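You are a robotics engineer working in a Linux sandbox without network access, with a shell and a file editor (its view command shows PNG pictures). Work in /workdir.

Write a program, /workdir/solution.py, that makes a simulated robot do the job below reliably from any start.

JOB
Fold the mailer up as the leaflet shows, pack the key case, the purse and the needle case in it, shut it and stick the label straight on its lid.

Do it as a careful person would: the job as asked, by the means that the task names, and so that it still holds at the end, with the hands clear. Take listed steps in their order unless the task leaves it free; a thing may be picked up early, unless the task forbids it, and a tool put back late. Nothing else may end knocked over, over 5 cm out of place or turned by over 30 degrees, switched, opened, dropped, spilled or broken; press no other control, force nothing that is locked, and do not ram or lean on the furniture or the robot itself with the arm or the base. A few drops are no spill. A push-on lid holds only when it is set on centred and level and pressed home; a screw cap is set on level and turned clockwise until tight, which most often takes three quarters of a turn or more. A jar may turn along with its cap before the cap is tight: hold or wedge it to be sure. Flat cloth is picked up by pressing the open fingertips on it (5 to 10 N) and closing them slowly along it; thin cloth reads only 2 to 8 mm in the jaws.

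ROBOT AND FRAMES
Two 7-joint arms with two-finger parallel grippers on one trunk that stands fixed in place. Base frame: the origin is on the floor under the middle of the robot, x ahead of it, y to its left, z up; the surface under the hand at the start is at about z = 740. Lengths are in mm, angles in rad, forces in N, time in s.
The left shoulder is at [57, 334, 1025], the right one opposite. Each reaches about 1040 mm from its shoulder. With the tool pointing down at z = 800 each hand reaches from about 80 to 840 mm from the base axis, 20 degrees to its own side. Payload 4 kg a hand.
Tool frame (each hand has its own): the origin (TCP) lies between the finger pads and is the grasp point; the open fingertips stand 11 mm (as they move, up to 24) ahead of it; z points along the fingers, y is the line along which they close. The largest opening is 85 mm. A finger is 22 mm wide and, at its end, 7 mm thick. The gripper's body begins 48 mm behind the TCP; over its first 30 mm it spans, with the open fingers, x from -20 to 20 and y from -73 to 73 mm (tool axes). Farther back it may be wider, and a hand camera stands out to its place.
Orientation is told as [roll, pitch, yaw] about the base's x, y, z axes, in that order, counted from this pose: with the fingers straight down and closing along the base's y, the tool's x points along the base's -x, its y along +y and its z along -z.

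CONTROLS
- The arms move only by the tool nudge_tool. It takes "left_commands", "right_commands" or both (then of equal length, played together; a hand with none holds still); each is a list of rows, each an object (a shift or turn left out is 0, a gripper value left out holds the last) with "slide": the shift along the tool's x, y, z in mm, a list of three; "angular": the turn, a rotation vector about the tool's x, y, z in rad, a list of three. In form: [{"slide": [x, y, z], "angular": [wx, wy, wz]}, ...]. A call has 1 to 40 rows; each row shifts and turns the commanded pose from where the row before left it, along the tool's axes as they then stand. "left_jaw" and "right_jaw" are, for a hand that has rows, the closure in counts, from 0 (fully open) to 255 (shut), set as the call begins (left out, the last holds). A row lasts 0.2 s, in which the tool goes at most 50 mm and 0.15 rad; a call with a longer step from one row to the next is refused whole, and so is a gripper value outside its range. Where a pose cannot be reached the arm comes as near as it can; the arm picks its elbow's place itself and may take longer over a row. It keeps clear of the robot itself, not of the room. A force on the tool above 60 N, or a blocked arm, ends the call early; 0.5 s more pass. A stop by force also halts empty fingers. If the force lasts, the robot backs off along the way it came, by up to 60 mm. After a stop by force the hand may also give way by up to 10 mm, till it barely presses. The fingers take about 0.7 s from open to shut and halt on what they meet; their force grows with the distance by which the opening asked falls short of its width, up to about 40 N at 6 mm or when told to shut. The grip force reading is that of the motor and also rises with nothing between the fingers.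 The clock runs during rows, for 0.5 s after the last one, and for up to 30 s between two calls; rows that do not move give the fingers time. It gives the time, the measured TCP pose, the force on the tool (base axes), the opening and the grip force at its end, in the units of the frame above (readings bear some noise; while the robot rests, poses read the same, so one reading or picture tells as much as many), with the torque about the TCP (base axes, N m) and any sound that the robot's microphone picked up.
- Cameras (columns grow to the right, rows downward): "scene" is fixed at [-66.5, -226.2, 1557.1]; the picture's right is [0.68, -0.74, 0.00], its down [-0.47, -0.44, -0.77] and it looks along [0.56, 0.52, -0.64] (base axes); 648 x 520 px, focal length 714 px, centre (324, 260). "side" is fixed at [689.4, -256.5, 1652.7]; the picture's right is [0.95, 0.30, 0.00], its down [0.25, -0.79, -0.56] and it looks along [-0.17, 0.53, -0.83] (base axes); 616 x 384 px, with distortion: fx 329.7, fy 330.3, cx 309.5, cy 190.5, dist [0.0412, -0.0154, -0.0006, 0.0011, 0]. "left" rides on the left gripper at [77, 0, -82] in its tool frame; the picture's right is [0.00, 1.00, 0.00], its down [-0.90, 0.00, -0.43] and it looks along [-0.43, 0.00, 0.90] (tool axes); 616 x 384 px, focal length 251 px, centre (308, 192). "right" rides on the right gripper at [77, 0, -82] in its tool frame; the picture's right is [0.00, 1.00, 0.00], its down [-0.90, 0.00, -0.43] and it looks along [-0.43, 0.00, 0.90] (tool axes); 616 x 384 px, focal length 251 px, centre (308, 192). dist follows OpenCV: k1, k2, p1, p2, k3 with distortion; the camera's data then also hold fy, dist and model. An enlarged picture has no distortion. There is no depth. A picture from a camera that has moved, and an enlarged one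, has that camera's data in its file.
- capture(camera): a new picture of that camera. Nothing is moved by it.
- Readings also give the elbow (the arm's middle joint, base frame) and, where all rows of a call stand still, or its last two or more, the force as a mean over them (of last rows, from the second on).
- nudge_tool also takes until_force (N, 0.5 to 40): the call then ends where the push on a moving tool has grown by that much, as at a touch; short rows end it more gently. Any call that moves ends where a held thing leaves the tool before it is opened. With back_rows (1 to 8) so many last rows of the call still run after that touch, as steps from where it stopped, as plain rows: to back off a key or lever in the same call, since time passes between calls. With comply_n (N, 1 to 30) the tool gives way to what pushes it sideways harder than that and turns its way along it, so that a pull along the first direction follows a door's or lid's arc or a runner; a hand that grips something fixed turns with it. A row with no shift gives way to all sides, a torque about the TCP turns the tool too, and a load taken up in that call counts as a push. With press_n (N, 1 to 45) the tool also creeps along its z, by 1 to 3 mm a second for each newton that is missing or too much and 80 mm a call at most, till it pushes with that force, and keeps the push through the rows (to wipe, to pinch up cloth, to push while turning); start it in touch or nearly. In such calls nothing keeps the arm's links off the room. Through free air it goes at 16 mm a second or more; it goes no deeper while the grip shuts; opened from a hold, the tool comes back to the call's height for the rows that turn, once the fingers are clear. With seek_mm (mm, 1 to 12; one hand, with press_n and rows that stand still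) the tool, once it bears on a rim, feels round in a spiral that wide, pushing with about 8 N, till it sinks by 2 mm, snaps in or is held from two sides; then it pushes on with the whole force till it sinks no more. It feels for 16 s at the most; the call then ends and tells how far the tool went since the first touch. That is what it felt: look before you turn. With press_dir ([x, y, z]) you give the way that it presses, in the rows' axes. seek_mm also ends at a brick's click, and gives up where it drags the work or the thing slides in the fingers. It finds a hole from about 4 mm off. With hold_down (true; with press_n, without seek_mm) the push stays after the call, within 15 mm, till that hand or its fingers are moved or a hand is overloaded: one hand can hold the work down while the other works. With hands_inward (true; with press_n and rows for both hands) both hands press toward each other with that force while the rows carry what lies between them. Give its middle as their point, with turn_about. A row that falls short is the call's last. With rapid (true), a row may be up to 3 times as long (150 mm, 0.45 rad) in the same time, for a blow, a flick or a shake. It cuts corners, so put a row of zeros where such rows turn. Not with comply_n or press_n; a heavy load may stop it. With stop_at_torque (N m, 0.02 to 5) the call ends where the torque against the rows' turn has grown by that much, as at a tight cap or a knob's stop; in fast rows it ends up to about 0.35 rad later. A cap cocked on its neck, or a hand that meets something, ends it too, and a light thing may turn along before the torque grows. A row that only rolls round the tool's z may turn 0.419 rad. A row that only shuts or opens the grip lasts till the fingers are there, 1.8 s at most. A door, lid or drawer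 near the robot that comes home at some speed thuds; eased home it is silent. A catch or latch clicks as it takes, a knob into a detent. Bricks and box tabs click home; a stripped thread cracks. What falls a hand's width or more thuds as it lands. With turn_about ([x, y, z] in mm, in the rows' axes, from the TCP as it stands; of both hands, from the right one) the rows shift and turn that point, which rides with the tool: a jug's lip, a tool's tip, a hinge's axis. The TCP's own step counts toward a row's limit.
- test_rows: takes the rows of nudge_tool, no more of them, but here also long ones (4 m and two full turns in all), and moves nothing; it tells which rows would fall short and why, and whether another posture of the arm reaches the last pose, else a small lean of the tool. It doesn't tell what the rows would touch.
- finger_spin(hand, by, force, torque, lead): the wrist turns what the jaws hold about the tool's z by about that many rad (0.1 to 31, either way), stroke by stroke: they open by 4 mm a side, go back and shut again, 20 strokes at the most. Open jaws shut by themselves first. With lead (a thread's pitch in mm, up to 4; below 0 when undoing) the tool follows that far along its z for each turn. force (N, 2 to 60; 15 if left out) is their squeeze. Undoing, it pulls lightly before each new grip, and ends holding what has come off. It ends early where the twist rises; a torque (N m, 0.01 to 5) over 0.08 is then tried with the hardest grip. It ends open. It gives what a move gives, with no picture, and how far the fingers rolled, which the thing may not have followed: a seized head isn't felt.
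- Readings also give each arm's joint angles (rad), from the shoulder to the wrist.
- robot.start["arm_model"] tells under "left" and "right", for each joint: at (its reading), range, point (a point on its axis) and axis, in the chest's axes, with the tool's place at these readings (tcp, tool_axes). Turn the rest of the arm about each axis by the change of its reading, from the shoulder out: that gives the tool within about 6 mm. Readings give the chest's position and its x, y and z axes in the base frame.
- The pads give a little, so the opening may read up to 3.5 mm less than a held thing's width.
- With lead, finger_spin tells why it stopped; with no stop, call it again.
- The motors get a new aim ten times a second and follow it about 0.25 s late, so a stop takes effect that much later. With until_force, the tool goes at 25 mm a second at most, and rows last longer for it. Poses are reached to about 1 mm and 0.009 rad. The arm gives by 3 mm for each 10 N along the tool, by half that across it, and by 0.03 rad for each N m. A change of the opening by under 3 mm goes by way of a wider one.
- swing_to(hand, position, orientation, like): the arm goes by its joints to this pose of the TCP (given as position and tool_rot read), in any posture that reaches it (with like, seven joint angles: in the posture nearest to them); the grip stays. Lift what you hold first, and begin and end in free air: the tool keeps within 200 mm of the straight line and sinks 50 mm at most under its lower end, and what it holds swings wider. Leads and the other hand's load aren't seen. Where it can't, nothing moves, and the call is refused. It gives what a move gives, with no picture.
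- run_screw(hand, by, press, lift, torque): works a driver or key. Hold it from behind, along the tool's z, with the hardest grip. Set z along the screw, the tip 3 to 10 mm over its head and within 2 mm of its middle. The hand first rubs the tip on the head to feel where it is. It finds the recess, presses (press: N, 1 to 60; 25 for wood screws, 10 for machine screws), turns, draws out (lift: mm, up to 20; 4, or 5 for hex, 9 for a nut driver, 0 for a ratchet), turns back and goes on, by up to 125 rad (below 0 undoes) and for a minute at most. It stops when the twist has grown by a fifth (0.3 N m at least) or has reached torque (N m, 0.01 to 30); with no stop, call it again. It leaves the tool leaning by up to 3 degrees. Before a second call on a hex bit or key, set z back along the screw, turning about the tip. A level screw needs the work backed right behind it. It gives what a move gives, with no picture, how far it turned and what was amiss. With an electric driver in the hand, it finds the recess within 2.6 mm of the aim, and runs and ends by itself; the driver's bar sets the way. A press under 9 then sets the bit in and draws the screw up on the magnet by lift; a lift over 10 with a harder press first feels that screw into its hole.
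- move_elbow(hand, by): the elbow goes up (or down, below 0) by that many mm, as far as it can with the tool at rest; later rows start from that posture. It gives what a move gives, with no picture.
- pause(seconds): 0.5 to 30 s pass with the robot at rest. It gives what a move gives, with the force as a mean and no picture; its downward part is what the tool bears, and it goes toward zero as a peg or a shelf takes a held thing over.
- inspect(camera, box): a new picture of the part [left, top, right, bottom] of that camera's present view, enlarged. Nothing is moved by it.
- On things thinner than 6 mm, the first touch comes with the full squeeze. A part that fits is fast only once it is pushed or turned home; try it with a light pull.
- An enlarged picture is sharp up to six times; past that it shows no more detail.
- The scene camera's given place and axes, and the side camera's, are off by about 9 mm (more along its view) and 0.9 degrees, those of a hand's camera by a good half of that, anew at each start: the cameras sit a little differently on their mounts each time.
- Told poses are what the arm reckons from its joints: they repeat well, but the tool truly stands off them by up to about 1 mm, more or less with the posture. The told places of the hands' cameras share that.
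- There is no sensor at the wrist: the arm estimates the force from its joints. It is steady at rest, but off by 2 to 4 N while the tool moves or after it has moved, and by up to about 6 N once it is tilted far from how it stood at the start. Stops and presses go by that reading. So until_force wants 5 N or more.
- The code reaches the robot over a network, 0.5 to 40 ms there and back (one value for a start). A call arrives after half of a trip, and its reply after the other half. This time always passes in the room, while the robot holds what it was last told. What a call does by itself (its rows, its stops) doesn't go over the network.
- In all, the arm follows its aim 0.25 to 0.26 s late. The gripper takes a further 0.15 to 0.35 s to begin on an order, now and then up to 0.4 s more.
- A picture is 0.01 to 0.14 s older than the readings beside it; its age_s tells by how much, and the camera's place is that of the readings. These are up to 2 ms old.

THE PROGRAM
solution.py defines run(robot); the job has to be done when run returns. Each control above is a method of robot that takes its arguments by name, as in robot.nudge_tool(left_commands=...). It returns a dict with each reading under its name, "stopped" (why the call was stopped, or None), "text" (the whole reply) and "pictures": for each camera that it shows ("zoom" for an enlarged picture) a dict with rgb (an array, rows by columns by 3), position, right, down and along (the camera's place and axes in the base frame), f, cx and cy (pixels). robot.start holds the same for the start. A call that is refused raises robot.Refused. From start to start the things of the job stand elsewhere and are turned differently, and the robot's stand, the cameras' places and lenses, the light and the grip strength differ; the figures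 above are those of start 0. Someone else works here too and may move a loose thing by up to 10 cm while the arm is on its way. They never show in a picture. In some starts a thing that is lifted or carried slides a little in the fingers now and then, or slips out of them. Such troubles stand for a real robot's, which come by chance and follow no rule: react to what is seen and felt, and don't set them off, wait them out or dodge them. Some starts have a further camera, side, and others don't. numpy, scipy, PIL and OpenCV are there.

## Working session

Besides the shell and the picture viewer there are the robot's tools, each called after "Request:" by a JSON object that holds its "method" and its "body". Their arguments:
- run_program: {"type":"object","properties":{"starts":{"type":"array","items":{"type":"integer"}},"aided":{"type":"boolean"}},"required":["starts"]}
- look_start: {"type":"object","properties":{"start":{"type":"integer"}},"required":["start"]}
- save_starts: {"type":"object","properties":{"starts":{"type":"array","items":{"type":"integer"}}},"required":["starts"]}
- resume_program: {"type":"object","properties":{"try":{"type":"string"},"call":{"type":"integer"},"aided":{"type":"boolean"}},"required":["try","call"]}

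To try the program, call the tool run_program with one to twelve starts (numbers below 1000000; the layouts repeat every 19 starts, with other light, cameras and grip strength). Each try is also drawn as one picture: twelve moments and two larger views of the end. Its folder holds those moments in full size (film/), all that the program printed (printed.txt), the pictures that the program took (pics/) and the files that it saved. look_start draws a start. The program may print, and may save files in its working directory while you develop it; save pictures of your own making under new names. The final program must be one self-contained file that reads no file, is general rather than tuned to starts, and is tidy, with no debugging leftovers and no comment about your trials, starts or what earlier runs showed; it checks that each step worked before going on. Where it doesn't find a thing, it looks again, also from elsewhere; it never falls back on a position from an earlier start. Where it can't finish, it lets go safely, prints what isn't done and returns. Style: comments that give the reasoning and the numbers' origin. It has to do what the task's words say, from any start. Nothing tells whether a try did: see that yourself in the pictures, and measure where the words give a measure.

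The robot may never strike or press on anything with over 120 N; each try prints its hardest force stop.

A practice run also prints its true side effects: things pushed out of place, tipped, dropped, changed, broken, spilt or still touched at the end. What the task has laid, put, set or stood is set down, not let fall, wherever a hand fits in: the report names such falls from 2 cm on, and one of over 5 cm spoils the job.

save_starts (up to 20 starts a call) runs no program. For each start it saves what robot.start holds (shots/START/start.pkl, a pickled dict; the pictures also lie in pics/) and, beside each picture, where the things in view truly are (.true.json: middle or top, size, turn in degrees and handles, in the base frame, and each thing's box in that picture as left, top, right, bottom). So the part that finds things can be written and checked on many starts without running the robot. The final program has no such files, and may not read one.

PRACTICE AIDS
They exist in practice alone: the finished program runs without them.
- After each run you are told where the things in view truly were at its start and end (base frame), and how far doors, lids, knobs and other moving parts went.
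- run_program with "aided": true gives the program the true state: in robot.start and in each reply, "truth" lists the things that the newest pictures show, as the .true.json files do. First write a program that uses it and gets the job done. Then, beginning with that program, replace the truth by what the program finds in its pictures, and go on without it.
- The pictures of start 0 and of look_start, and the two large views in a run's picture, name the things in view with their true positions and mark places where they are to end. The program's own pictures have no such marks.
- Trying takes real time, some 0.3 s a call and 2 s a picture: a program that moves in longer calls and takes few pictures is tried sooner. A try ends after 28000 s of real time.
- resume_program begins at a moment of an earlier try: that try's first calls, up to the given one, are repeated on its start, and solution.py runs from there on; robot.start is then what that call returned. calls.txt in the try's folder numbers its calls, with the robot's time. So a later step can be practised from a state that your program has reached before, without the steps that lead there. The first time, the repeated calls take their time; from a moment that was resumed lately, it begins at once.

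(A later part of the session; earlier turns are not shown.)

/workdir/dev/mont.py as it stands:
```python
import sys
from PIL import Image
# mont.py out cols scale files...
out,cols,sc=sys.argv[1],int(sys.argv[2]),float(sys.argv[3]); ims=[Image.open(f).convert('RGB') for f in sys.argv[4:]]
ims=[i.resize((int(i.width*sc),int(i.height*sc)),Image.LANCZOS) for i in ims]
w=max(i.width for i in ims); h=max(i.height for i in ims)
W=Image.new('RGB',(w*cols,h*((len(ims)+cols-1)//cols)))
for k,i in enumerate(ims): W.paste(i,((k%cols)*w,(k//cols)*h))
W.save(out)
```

View /workdir/tmp/m.png

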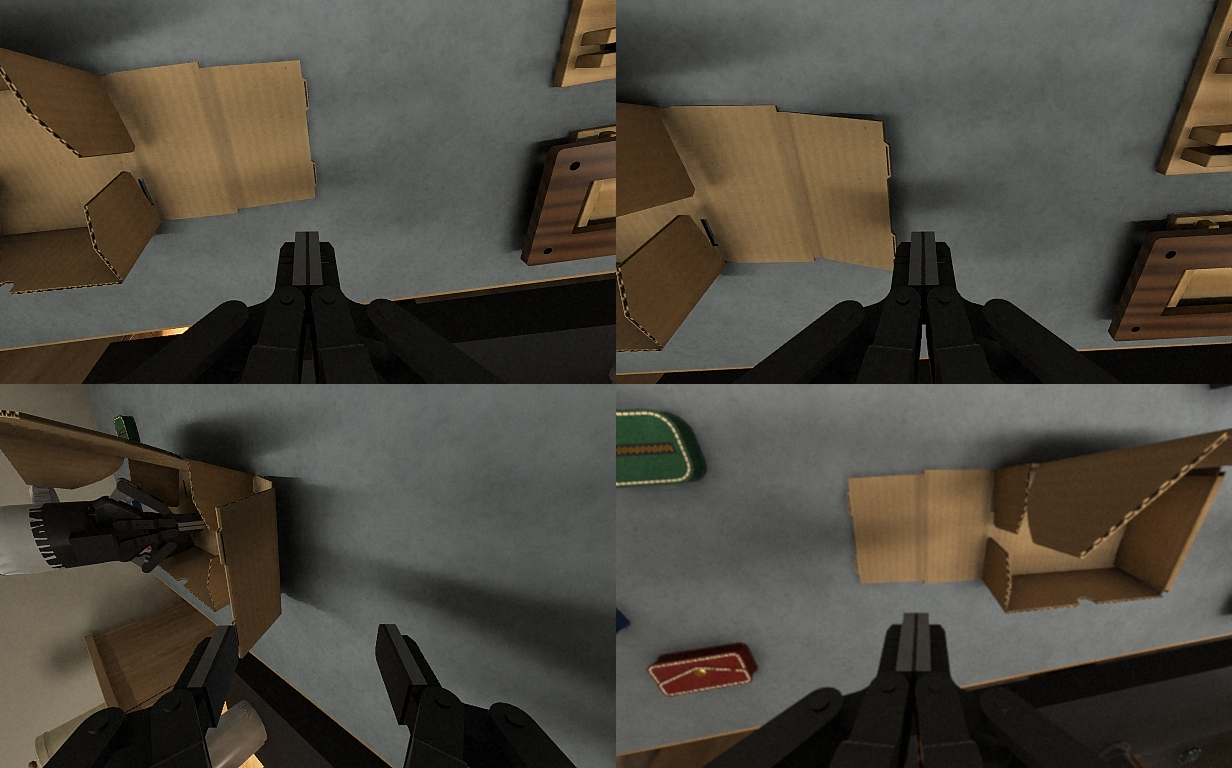

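View /workdir/tmp/m2.png

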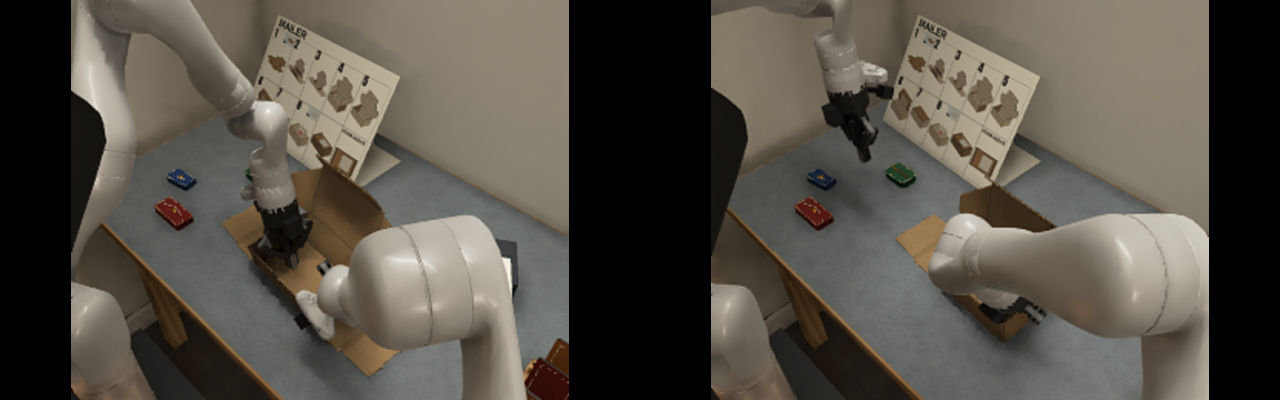

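```bash
cd /workdir; ls runs/078_start106/pics/*.png | sed 's/.*pics.//' | tr '\n' ' '; ls runs/078_start106/film; sed -n 225,310p runs/078_start106/calls.txt | tr '\n' ';'; P=runs/078_start106/pics; python dev/mont.py tmp/m.png 2 1 $(ls $P/*.png | tail -6)
```

```text
000_left.png 000_right.png 000_scene.png 000_side.png 003_left.png 005_right.png 013_left.png 016_right.png 020_left.png 028_left.png 051_left.png 058_left.png 063_left.png 081_left.png 091_left.png 099_left.png 102_right.png 113_left.png 116_right.png 126_left.png 135_left.png 143_left.png 152_left.png 162_left.png 194_left.png 210_left.png 236_left.png 244_left.png 273_right.png 282_right.png 297_right.png 305_right.png 313_right.png 00_0s.png
01_24s.png
02_54s.png
03_76s.png
04_102s.png
05_129s.png
06_177s.png
07_222s.png
08_284s.png
09_354s.png
10_478s.png
11_561s.png
225 385.3 s nudge_tool;226 386.6 s nudge_tool;227 389.1 s nudge_tool;228 393.6 s nudge_tool;229 401.1 s pause;230 403.4 s nudge_tool;231 406.3 s move_elbow;232 407.3 s pause;233 407.3 s capture;234 410.3 s nudge_tool;235 414.0 s nudge_tool;236 421.5 s pause;237 423.8 s nudge_tool;238 424.8 s nudge_tool;239 425.7 s move_elbow;240 426.7 s pause;241 426.7 s capture;242 428.4 s nudge_tool;243 429.9 s nudge_tool;244 431.2 s nudge_tool;245 434.9 s nudge_tool;246 437.3 s nudge_tool;247 438.6 s nudge_tool;248 440.9 s nudge_tool;249 443.2 s nudge_tool;250 453.0 s swing_to;251 455.4 s nudge_tool;252 457.7 s nudge_tool;253 458.7 s nudge_tool;254 459.7 s pause;255 459.7 s capture;256 462.1 s nudge_tool;257 464.2 s nudge_tool;258 465.7 s nudge_tool;259 468.6 s nudge_tool;260 472.9 s nudge_tool;261 474.4 s nudge_tool;262 475.4 s pause;263 475.4 s capture;264 477.7 s nudge_tool;265 480.4 s nudge_tool;266 485.3 s nudge_tool;267 488.2 s nudge_tool;268 491.9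 s move_elbow;269 492.9 s pause;270 492.9 s capture;271 494.4 s nudge_tool;272 497.3 s nudge_tool;273 503.4 s nudge_tool;274 504.7 s nudge_tool;275 506.0 s nudge_tool;276 507.4 s nudge_tool;277 508.6 s nudge_tool;278 509.9 s nudge_tool;279 511.2 s nudge_tool;280 512.8 s nudge_tool;281 515.1 s nudge_tool;282 517.1 s nudge_tool;283 518.4 s nudge_tool;284 520.3 s nudge_tool;285 521.6 s nudge_tool;286 523.1 s nudge_tool;287 525.9 s nudge_tool;288 528.4 s nudge_tool;289 529.7 s nudge_tool;290 530.8 s nudge_tool;291 532.1 s nudge_tool;292 533.6 s nudge_tool;293 536.4 s nudge_tool;294 538.9 s nudge_tool;295 540.2 s nudge_tool;296 541.3 s nudge_tool;297 542.6 s nudge_tool;298 544.1 s nudge_tool;299 546.4 s nudge_tool;300 547.9 s nudge_tool;301 549.2 s nudge_tool;302 551.4 s nudge_tool;303 552.4 s nudge_tool;304 555.5 s nudge_tool;305 558.0 s nudge_tool;306 560.9 s nudge_tool;
```

View /workdir/tmp/m.png

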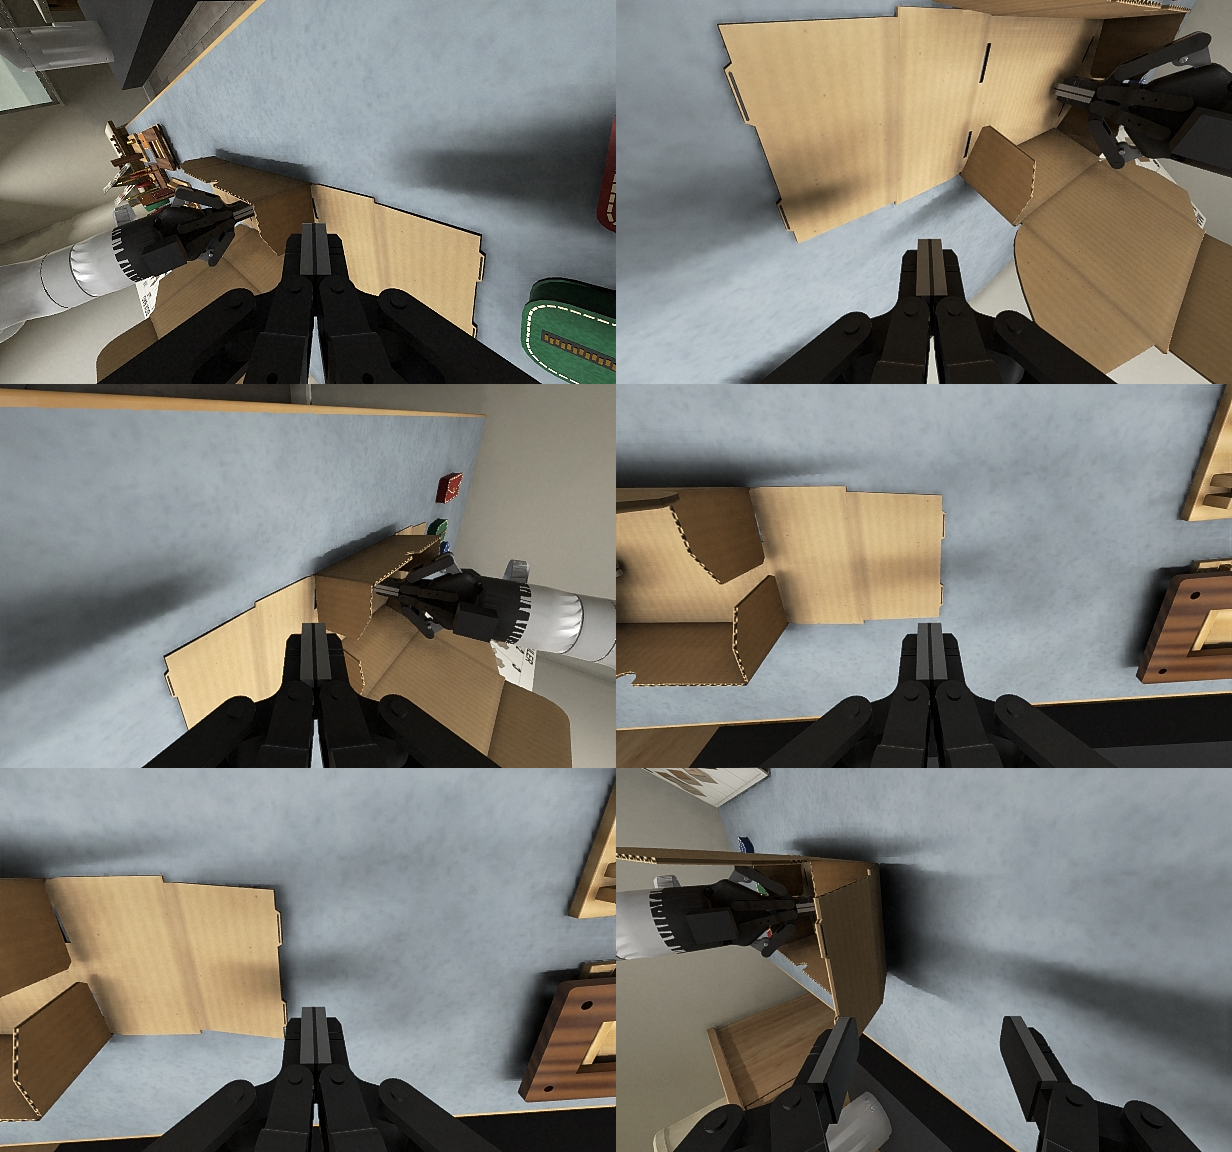

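View /workdir/runs/078_start106/film.png

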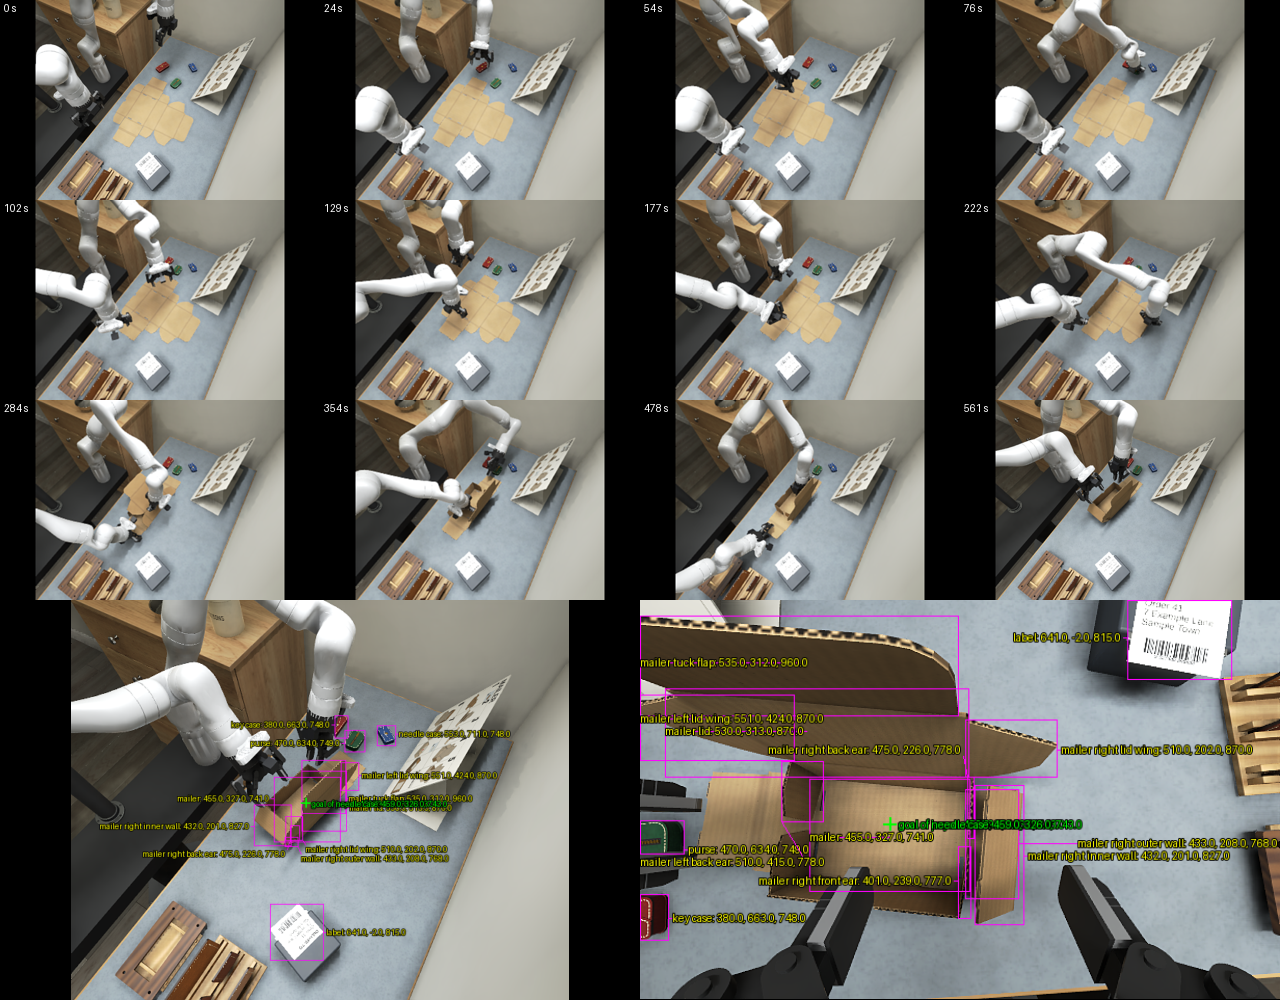

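```bash
cd /workdir; cat dev/lib.py | head -80; cat dev/mont.py; for s in 100 101 102 103 104 105 106 107 108 109 110 111; do echo $s $(ls runs/078_start$s/pics/*_right.png | sed 's/.*pics.//;s/_right.png//' | tr '\n' ' '); done
```

```text
import json,glob,numpy as np,cv2,sys,time
exec(''.join(open(f).read() for f in sorted(glob.glob('/workdir/src/[a-e]_*.py'))))
np.set_printoptions(precision=1,suppress=True,linewidth=200)
def pic(f):
    c=json.load(open(f+'.json')); c['rgb']=np.ascontiguousarray(cv2.imread(f+'.png')[:,:,::-1]); return c
def view(f,cam,w=None):
    c=pic(f); v=View(c,cam,c.get('w',0) if w is None else w); v.rgb=c['rgb']; v.meta=c; return v
def true_pose(T):
    "blank pose from the hinges' pivots"
    t=T['mailer']; yaw=t['yaw']; P=[];Q=[]
    for n,(par,pt,way,_) in PANELS.items():
        k='mailer '+{'front':'front wall','back':'back wall','flap':'tuck flap'}.get(n,n.replace('outer','outer wall').replace('inner','inner wall').replace('top','wall top').replace('wing','lid wing'))
        if k in T and 'ear' not in n and 'wing' not in n and pt: P.append(pt);Q.append(T[k]['pivot'][:2])
    P=np.array(P+[(0,0)],float);Q=np.array(Q+[t['centre'][:2]]); p=P-P.mean(0);q=Q-Q.mean(0)
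    a=np.degrees(np.arctan2((p[:,0]*q[:,1]-p[:,1]*q[:,0]).sum(),(p*q).sum())); return np.r_[Q.mean(0)-turn_z(a)[:2,:2]@P.mean(0),a]
def draw(m,v,s=2):
    im=cv2.resize(v.rgb,None,fx=s,fy=s,interpolation=cv2.INTER_CUBIC); i,sh,ac,on=m.seen_edges(v.eye())
    for p,o in zip(v.pixels(m.rim()[i]+sh),on):
        if np.abs(p).max()<2000: cv2.circle(im,tuple(np.int32((p+.5)*s)),1,(255,0,255) if o else (0,255,0),-1)
    cs,_=cv2.findContours(np.uint8(cv2.resize(v.shown,None,fx=s,fy=s)<.5),0,1); cv2.drawContours(im,cs,-1,(255,255,0),1)
    return im
def sheet(ims,cols,name='/workdir/tmp/m.png'):
    ims=list(ims)+[0*ims[0]]*(-len(ims)%cols); cv2.imwrite(name,np.vstack([np.hstack(ims[i:i+cols]) for i in range(0,len(ims),cols)])[:,:,::-1])
import sys
from PIL import Image
# mont.py out cols scale files...
out,cols,sc=sys.argv[1],int(sys.argv[2]),float(sys.argv[3]); ims=[Image.open(f).convert('RGB') for f in sys.argv[4:]]
ims=[i.resize((int(i.width*sc),int(i.height*sc)),Image.LANCZOS) for i in ims]
w=max(i.width for i in ims); h=max(i.height for i in ims)
W=Image.new('RGB',(w*cols,h*((len(ims)+cols-1)//cols)))
for k,i in enumerate(ims): W.paste(i,((k%cols)*w,(k//cols)*h))
W.save(out)
100 000 005 016 070 084 253 261 277 286 294 493 502 522 529 550 568
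101 000 005 015 088 104 260 269 284 292 300 508 517 537 548 568 575 596 614
102 000 005 016 105 119 276 285 300 308 316 505 515 536 543 564 582
103 000 005 016 095 105 263 272 288 296 304
104 000 005 015 068 082 244 252 268 276 284 485 494 516 523 544 563
105 000 005 016 074 090 249 258 274 282 290 509 518 538 545 566 585
106 000 005 016 102 116 273 282 297 305 313
107 000 005 016 092 107 262 271 287 295 303 496 506 528 535 556 574
108 000 005 015 095 110 267 276 291 299 307 534 543 564 571 592 609
109 000 005 015 098 109 268 277 292 301 309 507 516 536 544 564 582
110 000 005 015 091 105 263 272 288 296 304 495 505 526 533 554 571
111 000 005 015 068 084 246 254 270 278 286 481 490 511 518 539 557
```

```bash
cd /workdir; cat src/c_vision.py | sed -n 1,290p
```

```text
# ------------------------------------------------------------------------------------------------ pictures

# A hand's camera in tool axes, as described: its place, and its right, down and viewing directions as columns.
CAMERA_AT, CAMERA_AXES = vec(77, 0, -82), np.array([[0, -0.903, -0.43], [1, 0, 0], [0, -0.43, 0.903]])
# Maps of the table cover all that the arms reach. Their rows go with y, their columns with x.
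CELL = 4.0
GRID = np.stack(np.meshgrid(np.arange(120, 1080, CELL), np.arange(-480, 960, CELL)), -1)
FINE = 1.5        # the cell of the maps on which an item is placed for gripping
CLIPPED = 248     # above this a colour channel may be saturated


def grid_round(point, radius, cell):
    steps = np.arange(-radius, radius, cell)
    return np.stack(np.meshgrid(point[0] + steps, point[1] + steps), -1)


def cell_of(grid):
    return grid[0, 1, 0] - grid[0, 0, 0]


def ramp(value, low, high):
    return np.clip((value - low) / (high - low), 0, 1)


def disc(radius):
    return cv2.getStructuringElement(cv2.MORPH_ELLIPSE, (2 * radius + 1,) * 2)


class Camera:
    """What has been learnt about a hand's camera: how it sits on its mount, and the table's colour in it."""

    def __init__(self):
        self.mount = np.zeros(6)   # shift and turn, in its own axes
        self.table = None


class View:
    """A picture whose colours are lightness, warmth (red over blue) and greenness.

    They are logarithms less the table's, which cancels the light, the camera's cast and most of the shading.
    """

    def __init__(self, picture, camera, opening):
        self.camera, self.f, self.middle = camera, picture['f'], vec(picture['cx'], picture['cy']) - 0.5
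        self.told_place = vec(*picture['position'])
        self.told_axes = np.array([picture[k] for k in ('right', 'down', 'along')], float).T
        red, green, blue = np.moveaxis(np.log(picture['rgb'].astype(np.float32) + 8), -1, 0)   # 8 tames dark grain
        # A bright camera clips the card's red; on card, red lies as far above green as green above blue.
        red = np.where(picture['rgb'][..., 0] > CLIPPED, np.maximum(red, 2 * green - blue), red)
        colours = np.dstack([np.minimum(np.minimum(red, green), blue), red - blue, green - (red + blue) / 2])
        colours = cv2.GaussianBlur(colours, (0, 0), 0.7)
        self.shown = self.beside_fingers(colours.shape[:2], opening)
        if camera.table is None:
            # Table and card fill most of the area before the arms, and the table is the cooler of the two.
            area = (np.abs(GRID - (600, 300)) < (200, 330)).all(-1) & (self.from_above(self.shown, 0) > 0.99)
            sample = self.from_above(colours, 0)[area]
            camera.table = np.median(sample[sample[:, 1] < np.percentile(sample[:, 1], 45)], 0)
        self.colours = colours - camera.table

    def beside_fingers(self, shape, opening):
        """1 where the hand's own fingers and their links, two prisms a side, are not in the picture."""
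        shown, y, z = np.ones(shape, np.uint8), opening / 2, TIP - shortening(opening)
        finger = 11, [(y, z), (y + 13, z), (y + 13, z - 45), (y, z - 45)]
        links = 15, [(y, z - 38), (y + 30, z - 42), (66, -62), (66, -80), (0, -80), (0, -52)]
        for s, (half, outline) in itertools.product((-1, 1), (finger, links)):
            corners = np.array([(x, s * a, b) for x in (-half, half) for a, b in outline])
            pixels = self.pixels(self.told_place + (corners - CAMERA_AT) @ CAMERA_AXES @ self.told_axes.T)
            cv2.fillConvexPoly(shown, cv2.convexHull(np.int32(pixels)), 0)
        # Till the mount is known, its 5 mm of error may shift the fingers by 10 pixels more.
        return np.float32(cv2.erode(shown, disc(6 if self.camera.mount.any() else 16)))

    def eye(self):
        return self.told_place + self.told_axes @ self.camera.mount[:3]

    def pixels(self, points):
        local = (points - self.eye()) @ (self.told_axes @ turn(np.radians(self.camera.mount[3:])))
        return self.middle + self.f * local[..., :2] / np.maximum(local[..., 2:], 1e-3)

    def sample(self, image, pixels):
        return cv2.remap(np.float32(image), np.float32(np.clip(pixels, -1e4, 1e4)), None, cv2.INTER_LINEAR)

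    def from_above(self, image, height, grid=GRID):
        """The image laid out on a level plane so high over the table."""
        return self.sample(image, self.pixels(np.dstack([grid, np.full(grid.shape[:2], TABLE + height)])))

    def across(self, points, across, reach):
        """Colours on short lines across edges, a pixel apart; where they are in sight; and the lines' directions."""
        at = self.pixels(points)
        normal = self.pixels(points + across) - at
        normal /= np.linalg.norm(normal, axis=1, keepdims=True) + 1e-9
        lines = at[:, None] + np.arange(-reach, reach + 1)[:, None] * normal[:, None]
        return self.sample(self.colours, lines), self.sample(self.shown, lines) > 0.99, normal


def is_card(colours):
    # Card is 0.55 warmer than the table; red leather is as warm, but lacks 0.3 of green.
    return ramp(colours[..., 1], 0.18, 0.38) * ramp(colours[..., 2], -0.2, -0.1)


def is_item(name, colours):
    """1 on the red key case, the green purse or the blue needle case: from half way between table and item on."""
    warm, green = colours[..., 1], colours[..., 2]
    return {'key case': np.minimum(ramp(-green, 0.06, 0.18), ramp(warm, 0.2, 0.4)),
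            'purse': ramp(green, 0.1, 0.22),
            'needle case': ramp(-warm, 0.16, 0.32)}[name]


def paper_contrast(colours):
    """Above 0 on white paper, below on the dark feeder. Wood and card, over 0.3 warmer than the table, give 0."""
    return np.clip(colours[..., 0], -0.5, 0.4) * (1 - ramp(colours[..., 1], 0.2, 0.35))


# ------------------------------------------------------------------------------------------------ fitting models

def strongest(response):
    """For each line, the offset of its strongest response, to a part of a pixel, and that response.

    Of two alike, the one nearer to the middle wins.
    """
    reach = response.shape[1] // 2
    rows = np.arange(len(response))
    best = 1 + (response - 0.15 * (np.arange(-reach, reach + 1) / reach) ** 2)[:, 1:-1].argmax(1)
    before, peak, after = (response[rows, best + k] for k in (-1, 0, 1))
    part = np.clip((after - before) / np.maximum(2 * (2 * peak - before - after), 1e-3), -0.5, 0.5)
    return best - reach + part, peak


def settle(numbers, spread, apply, project, match, reaches):
    """Adjusts a model's numbers till its edges lie on those in the pictures, by robust least squares.

    `spread` is how far off each number may be. apply(numbers) sets the model, and project() gives its points'
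    pixels. match(reach) looks so many pixels to either side of the edges; for the points in sight it gives
    their numbers, their edges' normals, how far off the real edges lie, and weights.
    """
    first, spread = np.array(numbers, float), np.asarray(spread, float)
    numbers = first.copy()
    for reach in reaches:
        apply(numbers)
        index, normal, miss, weight = match(reach)
        base, slopes = project()[index], []
        for step in 0.01 * np.eye(len(numbers)):
            apply(numbers + step)
            slopes.append(dot(project()[index] - base, normal) / 0.01)
        slopes, change = np.array(slopes), np.zeros(len(numbers))
        for scale in np.geomspace(reach / 2, 0.7, 6):   # what counts as a stray edge narrows to 0.7 pixels
            weighted = slopes * weight / (1 + ((change @ slopes - miss) / scale) ** 2) ** 2
            change = np.linalg.solve(weighted @ slopes.T + np.diag(spread ** -2.0),
                                     weighted @ miss + (first - numbers) / spread ** 2)
        numbers += change
    apply(numbers)


def card_edges(mailer, view, reach):
    """How well an edge of card shows at each offset across each of the mailer's edges in sight.

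    Against the table card stands out by its warmth, against other card only by its shading.
    """
    index, shift, across, on_card = mailer.seen_edges(view.eye())
    colours, shown, normal = view.across(mailer.rim()[index] + shift, across, reach + 2)
    inside, outside = (colours[:, :-4] + colours[:, 1:-3]) / 2, (colours[:, 3:-1] + colours[:, 4:]) / 2
    shown = shown[:, :-4] & shown[:, 4:]
    light, warm, _ = np.moveaxis(inside - outside, -1, 0)
    step = np.maximum(warm / 0.45, np.where(on_card[:, None], np.abs(light) / 0.35 * is_card(outside), light / 0.9))
    return index, normal, np.tanh(np.maximum(step, 0)) * is_card(colours[:, :-4]) * shown, colours, shown, on_card


def fit_mailer(mailer, views, loose, cameras=(), reaches=(8, 5, 3, 2)):
    """Fits the mailer, and the mounts of any `cameras`. `loose` is {'place' or a crease: how far off it may be}."""
    creases = [name for name in loose if name != 'place']

    def apply(numbers):
        mailer.centre[:2], mailer.yaw = numbers[:2], numbers[2]
        mailer.angles.update(zip(creases, numbers[3:]))
        for camera, mount in zip(cameras, numbers[3 + len(creases):].reshape(-1, 6)):
            camera.mount = mount.copy()

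    def match(reach):
        parts = []
        for k, view in enumerate(views):
            index, normal, response, _, _, on_card = card_edges(mailer, view, reach + 1)
            miss, strength = strongest(response)
            weight = ramp(strength, 0.25, 0.6) * np.where(on_card, 0.3, 1)   # on card it may be a shadow's edge
            parts.append((index + k * len(RIM_PANEL), normal, miss, weight))
        return [np.concatenate(part) for part in zip(*parts)]

    numbers = np.r_[mailer.centre[:2], mailer.yaw, [mailer.angles[name] for name in creases],
                    np.ravel([camera.mount for camera in cameras])]
    # A mount is said to be off by about 5 mm, more along its view, and by half a degree.
    place, mount = loose['place'], [3, 3, 6, 0.4, 0.4, 0.4]
    spread = [place, place, place / 2] + [loose[name] for name in creases] + mount * len(cameras)
    settle(numbers, spread, apply, lambda: np.vstack([view.pixels(mailer.rim()) for view in views]), match, reaches)


def agreement(mailer, views, reach=2):
    """A score for each edge in sight: up to 1 if it shows, below 0 if it is missing or there is table for card."""
    scores = []
    for view in views:
        _, _, response, colours, shown, on_card = card_edges(mailer, view, reach)
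        inside = colours[:, 0]
        missing = is_card(inside) * np.where(on_card, 0.3, 0.5)
        table = (1 - ramp(inside[:, 1], 0.1, 0.25)) * ramp(inside[:, 0], -1.2, -0.8)   # the dark other hand isn't
        scores.append((response.max(1) - missing - table)[shown.all(1)])
    return np.concatenate(scores)


def quality(mailer, views):
    """The mean score: 0.2 to 0.5 for a folded box, about 0.1 for the flat blank, -1 for bare table."""
    scores = agreement(mailer, views)
    return scores.mean() if len(scores) else -1.0


def fit_best(mailer, views, guesses, loose, reach=4):
    """Fits the mailer as it is believed to be and the three guesses that agree best, and keeps the best fit."""
    guesses = [mailer] + guesses
    scores = np.array([np.inf] + [agreement(guess, views, reach).sum() for guess in guesses[1:]])
    rims, fits = np.array([guess.rim()[::10] for guess in guesses]), []
    for _ in range(4):
        k = scores.argmax()
        scores[np.linalg.norm(rims - rims[k], axis=2).max(1) < 8] = -np.inf   # these would end in the same fit
        fits.append(guesses[k].changed())
        fit_mailer(fits[-1], views, loose, reaches=(2 * reach, 5, 3, 2))
    mailer.become(max(fits, key=lambda fit: agreement(fit, views).sum()))


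def fit_crease(mailer, views, name, low, high, loose):
    """Finds how far a crease is folded, anywhere from low to high, while the `loose` parts give a little."""
    guesses = [mailer.changed(**{name: angle}) for angle in np.arange(low, high + 1, 2.0)]
    fit_best(mailer, views, guesses, {**loose, name: 4})
    return mailer.angles[name]


def fit_shifted(mailer, views, loose):
    """Finds a mailer that has slid by up to 21 mm and 12 degrees, or, failing that, been moved by 10 cm and 32."""
    def near(count, step, turns, turn_step):
        return [mailer.changed(step * x, step * y, turn_step * yaw) for yaw in range(-turns, turns + 1)
                for x, y in itertools.product(range(-count, count + 1), repeat=2)]
    fit_best(mailer, views, near(3, 7, 3, 4), loose)
    if quality(mailer, views) < 0.12:
        fit_best(mailer, views, near(6, 16, 4, 8), {**loose, 'place': 10}, reach=9)
        fit_best(mailer, views, near(2, 7, 2, 4), loose)


def fit_lid(mailer, views):
    """Finds how far the lid is down and the flap folded, and whether the wings are in or have sprung out."""
    loose = {'place': 3, 'lid': 4, 'flap': 4}
    fit_shifted(mailer, views, loose)
    # Inside the walls the wings stand at 87 degrees. Once the lid lifts them out, they rest at 0.65 * (96 - 12).
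    states = [(lid, 87.0) for lid in range(24, 93, 4)] + [(lid, 55.0) for lid in range(8, 27, 4)]
    fit_best(mailer, views, [mailer.changed(lid=lid, flap=flap, **{'left wing': wing, 'right wing': wing})
                             for lid, wing in states for flap in range(10, 91, 6)], loose)


def fit_label(place, views, loose=10.0, slack=0.01, droop=0.0):
    """Fits the label's outline to the pictures; gives the share of its edge that shows there.

    `loose` is how far off its place may be, `slack` its height; a held one hangs down by about `droop` degrees.
    """
    rim, outward = along_outline(LABEL, 3)
    shape = np.zeros(2)   # its slope, and how much larger white paper looks than it is

    def apply(numbers):
        place.centre, place.yaw, shape[:] = numbers[:3].copy(), numbers[3], numbers[4:]

    def outline():
        return place.point((rim + shape[1] * outward) @ turn([np.radians(shape[0]), 0, 0]))

    def match(reach):
        parts = []
        for k, view in enumerate(views):
            colours, shown, normal = view.across(outline(), place.way(outward), reach + 2)
            # Paper is brighter than all round it. Undoing the logarithm keeps blur from shifting the edge.
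            light = np.exp(colours[..., 0])
            step = (light[:, :-2] - light[:, 2:]) / light.max(1, keepdims=True) * shown[:, :-2] * shown[:, 2:]
            miss, strength = strongest(step * 2.5)
            parts.append((np.arange(len(rim)) + k * len(rim), normal, miss, ramp(strength, 0.1, 0.3)))
        return [np.concatenate(part) for part in zip(*parts)]

    settle(np.r_[place.centre, place.yaw, droop, 0], [loose, loose, slack, loose, 0.01 + droop / 6, 1], apply,
           lambda: np.vstack([view.pixels(outline()) for view in views]), match, (10, 6, 3, 2))
    _, _, miss, weight = match(3)
    return np.mean(weight * (np.abs(miss) < 1.5))


# ------------------------------------------------------------------------------------------------ searching the table

def mosaic(views, measure, height, grid=GRID):
    """A measure of the colours as a map, and where any view shows it. Steep views count most: they see no sides."""
    total = count = 0.0
```

```bash
cd /workdir; F=""; G=""; for s in 100 101 102 103 104 105 106 107 108 109 110 111; do L=($(ls runs/078_start$s/pics/*_right.png)); F="$F ${L[7]}"; G="$G ${L[9]}"; done; python dev/mont.py tmp/m.png 3 0.72 $F; python dev/mont.py tmp/m2.png 3 0.72 $G
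```

```text
(no output)
```

View /workdir/tmp/m.png

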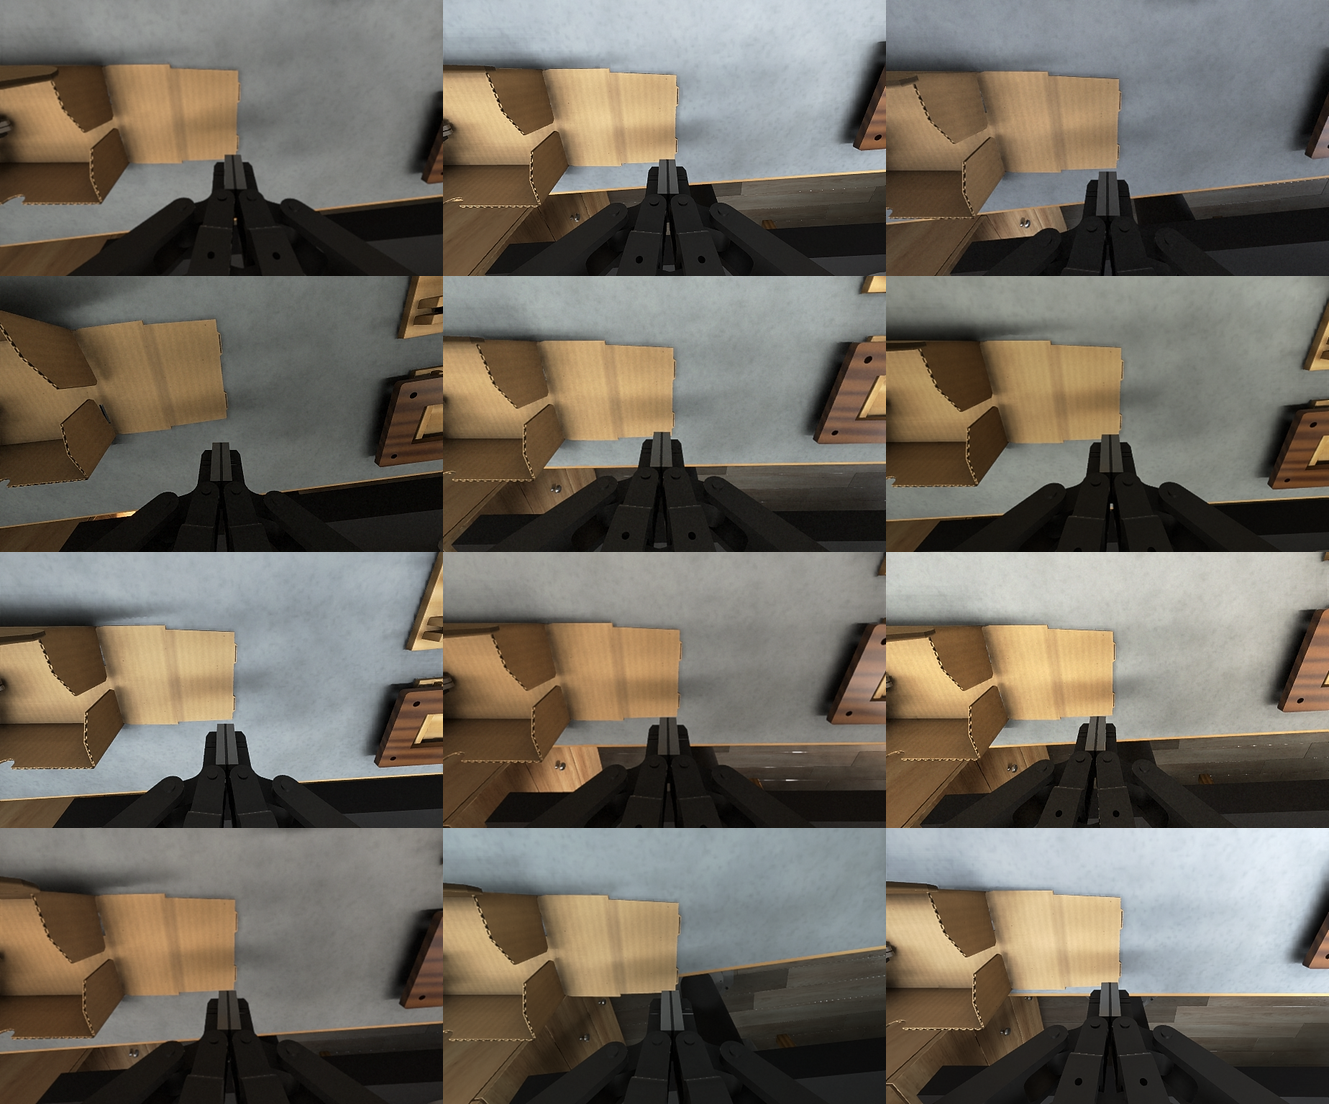

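View /workdir/tmp/m2.png

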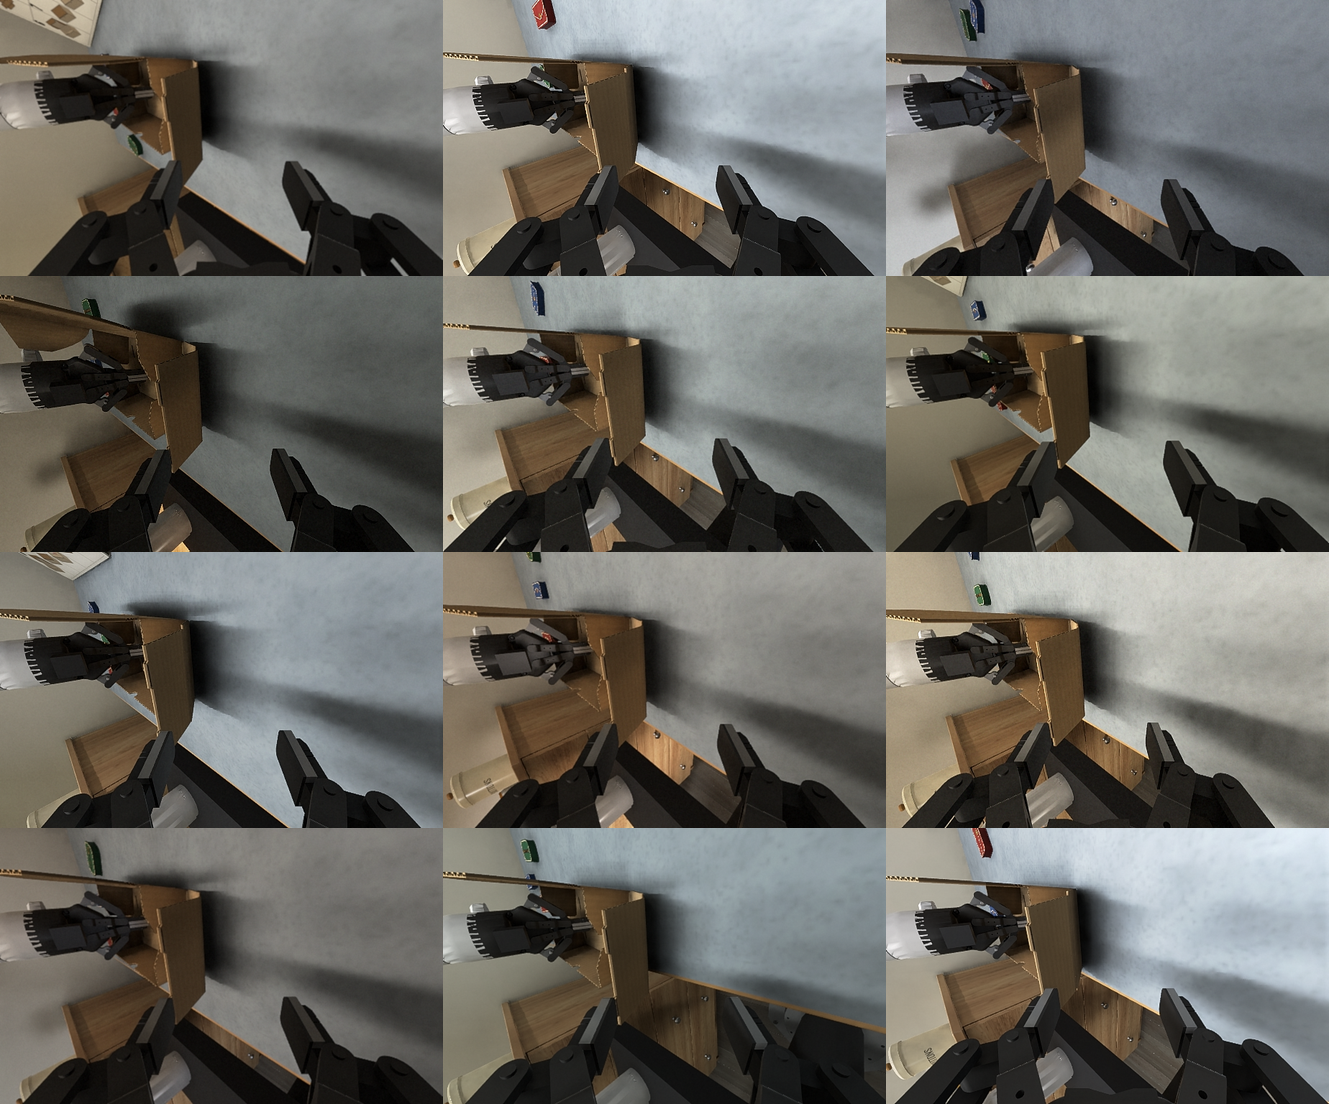

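```bash
cd /workdir; F=""; G=""; for s in 100 101 102 103 104 105 106 107 108 109 110 111; do L=($(ls runs/078_start$s/pics/*_right.png)); F="$F ${L[5]}"; n=$(basename ${L[5]} | cut -c1-3); P=($(ls runs/078_start$s/pics/*_left.png | awk -F/ -v n=$n '{if (substr($NF,1,3)+0<n+0) print}')); G="$G ${P[-2]}"; done; python dev/mont.py tmp/m.png 3 0.72 $F; python dev/mont.py tmp/m2.png 3 0.72 $G
```

```text
(no output)
```

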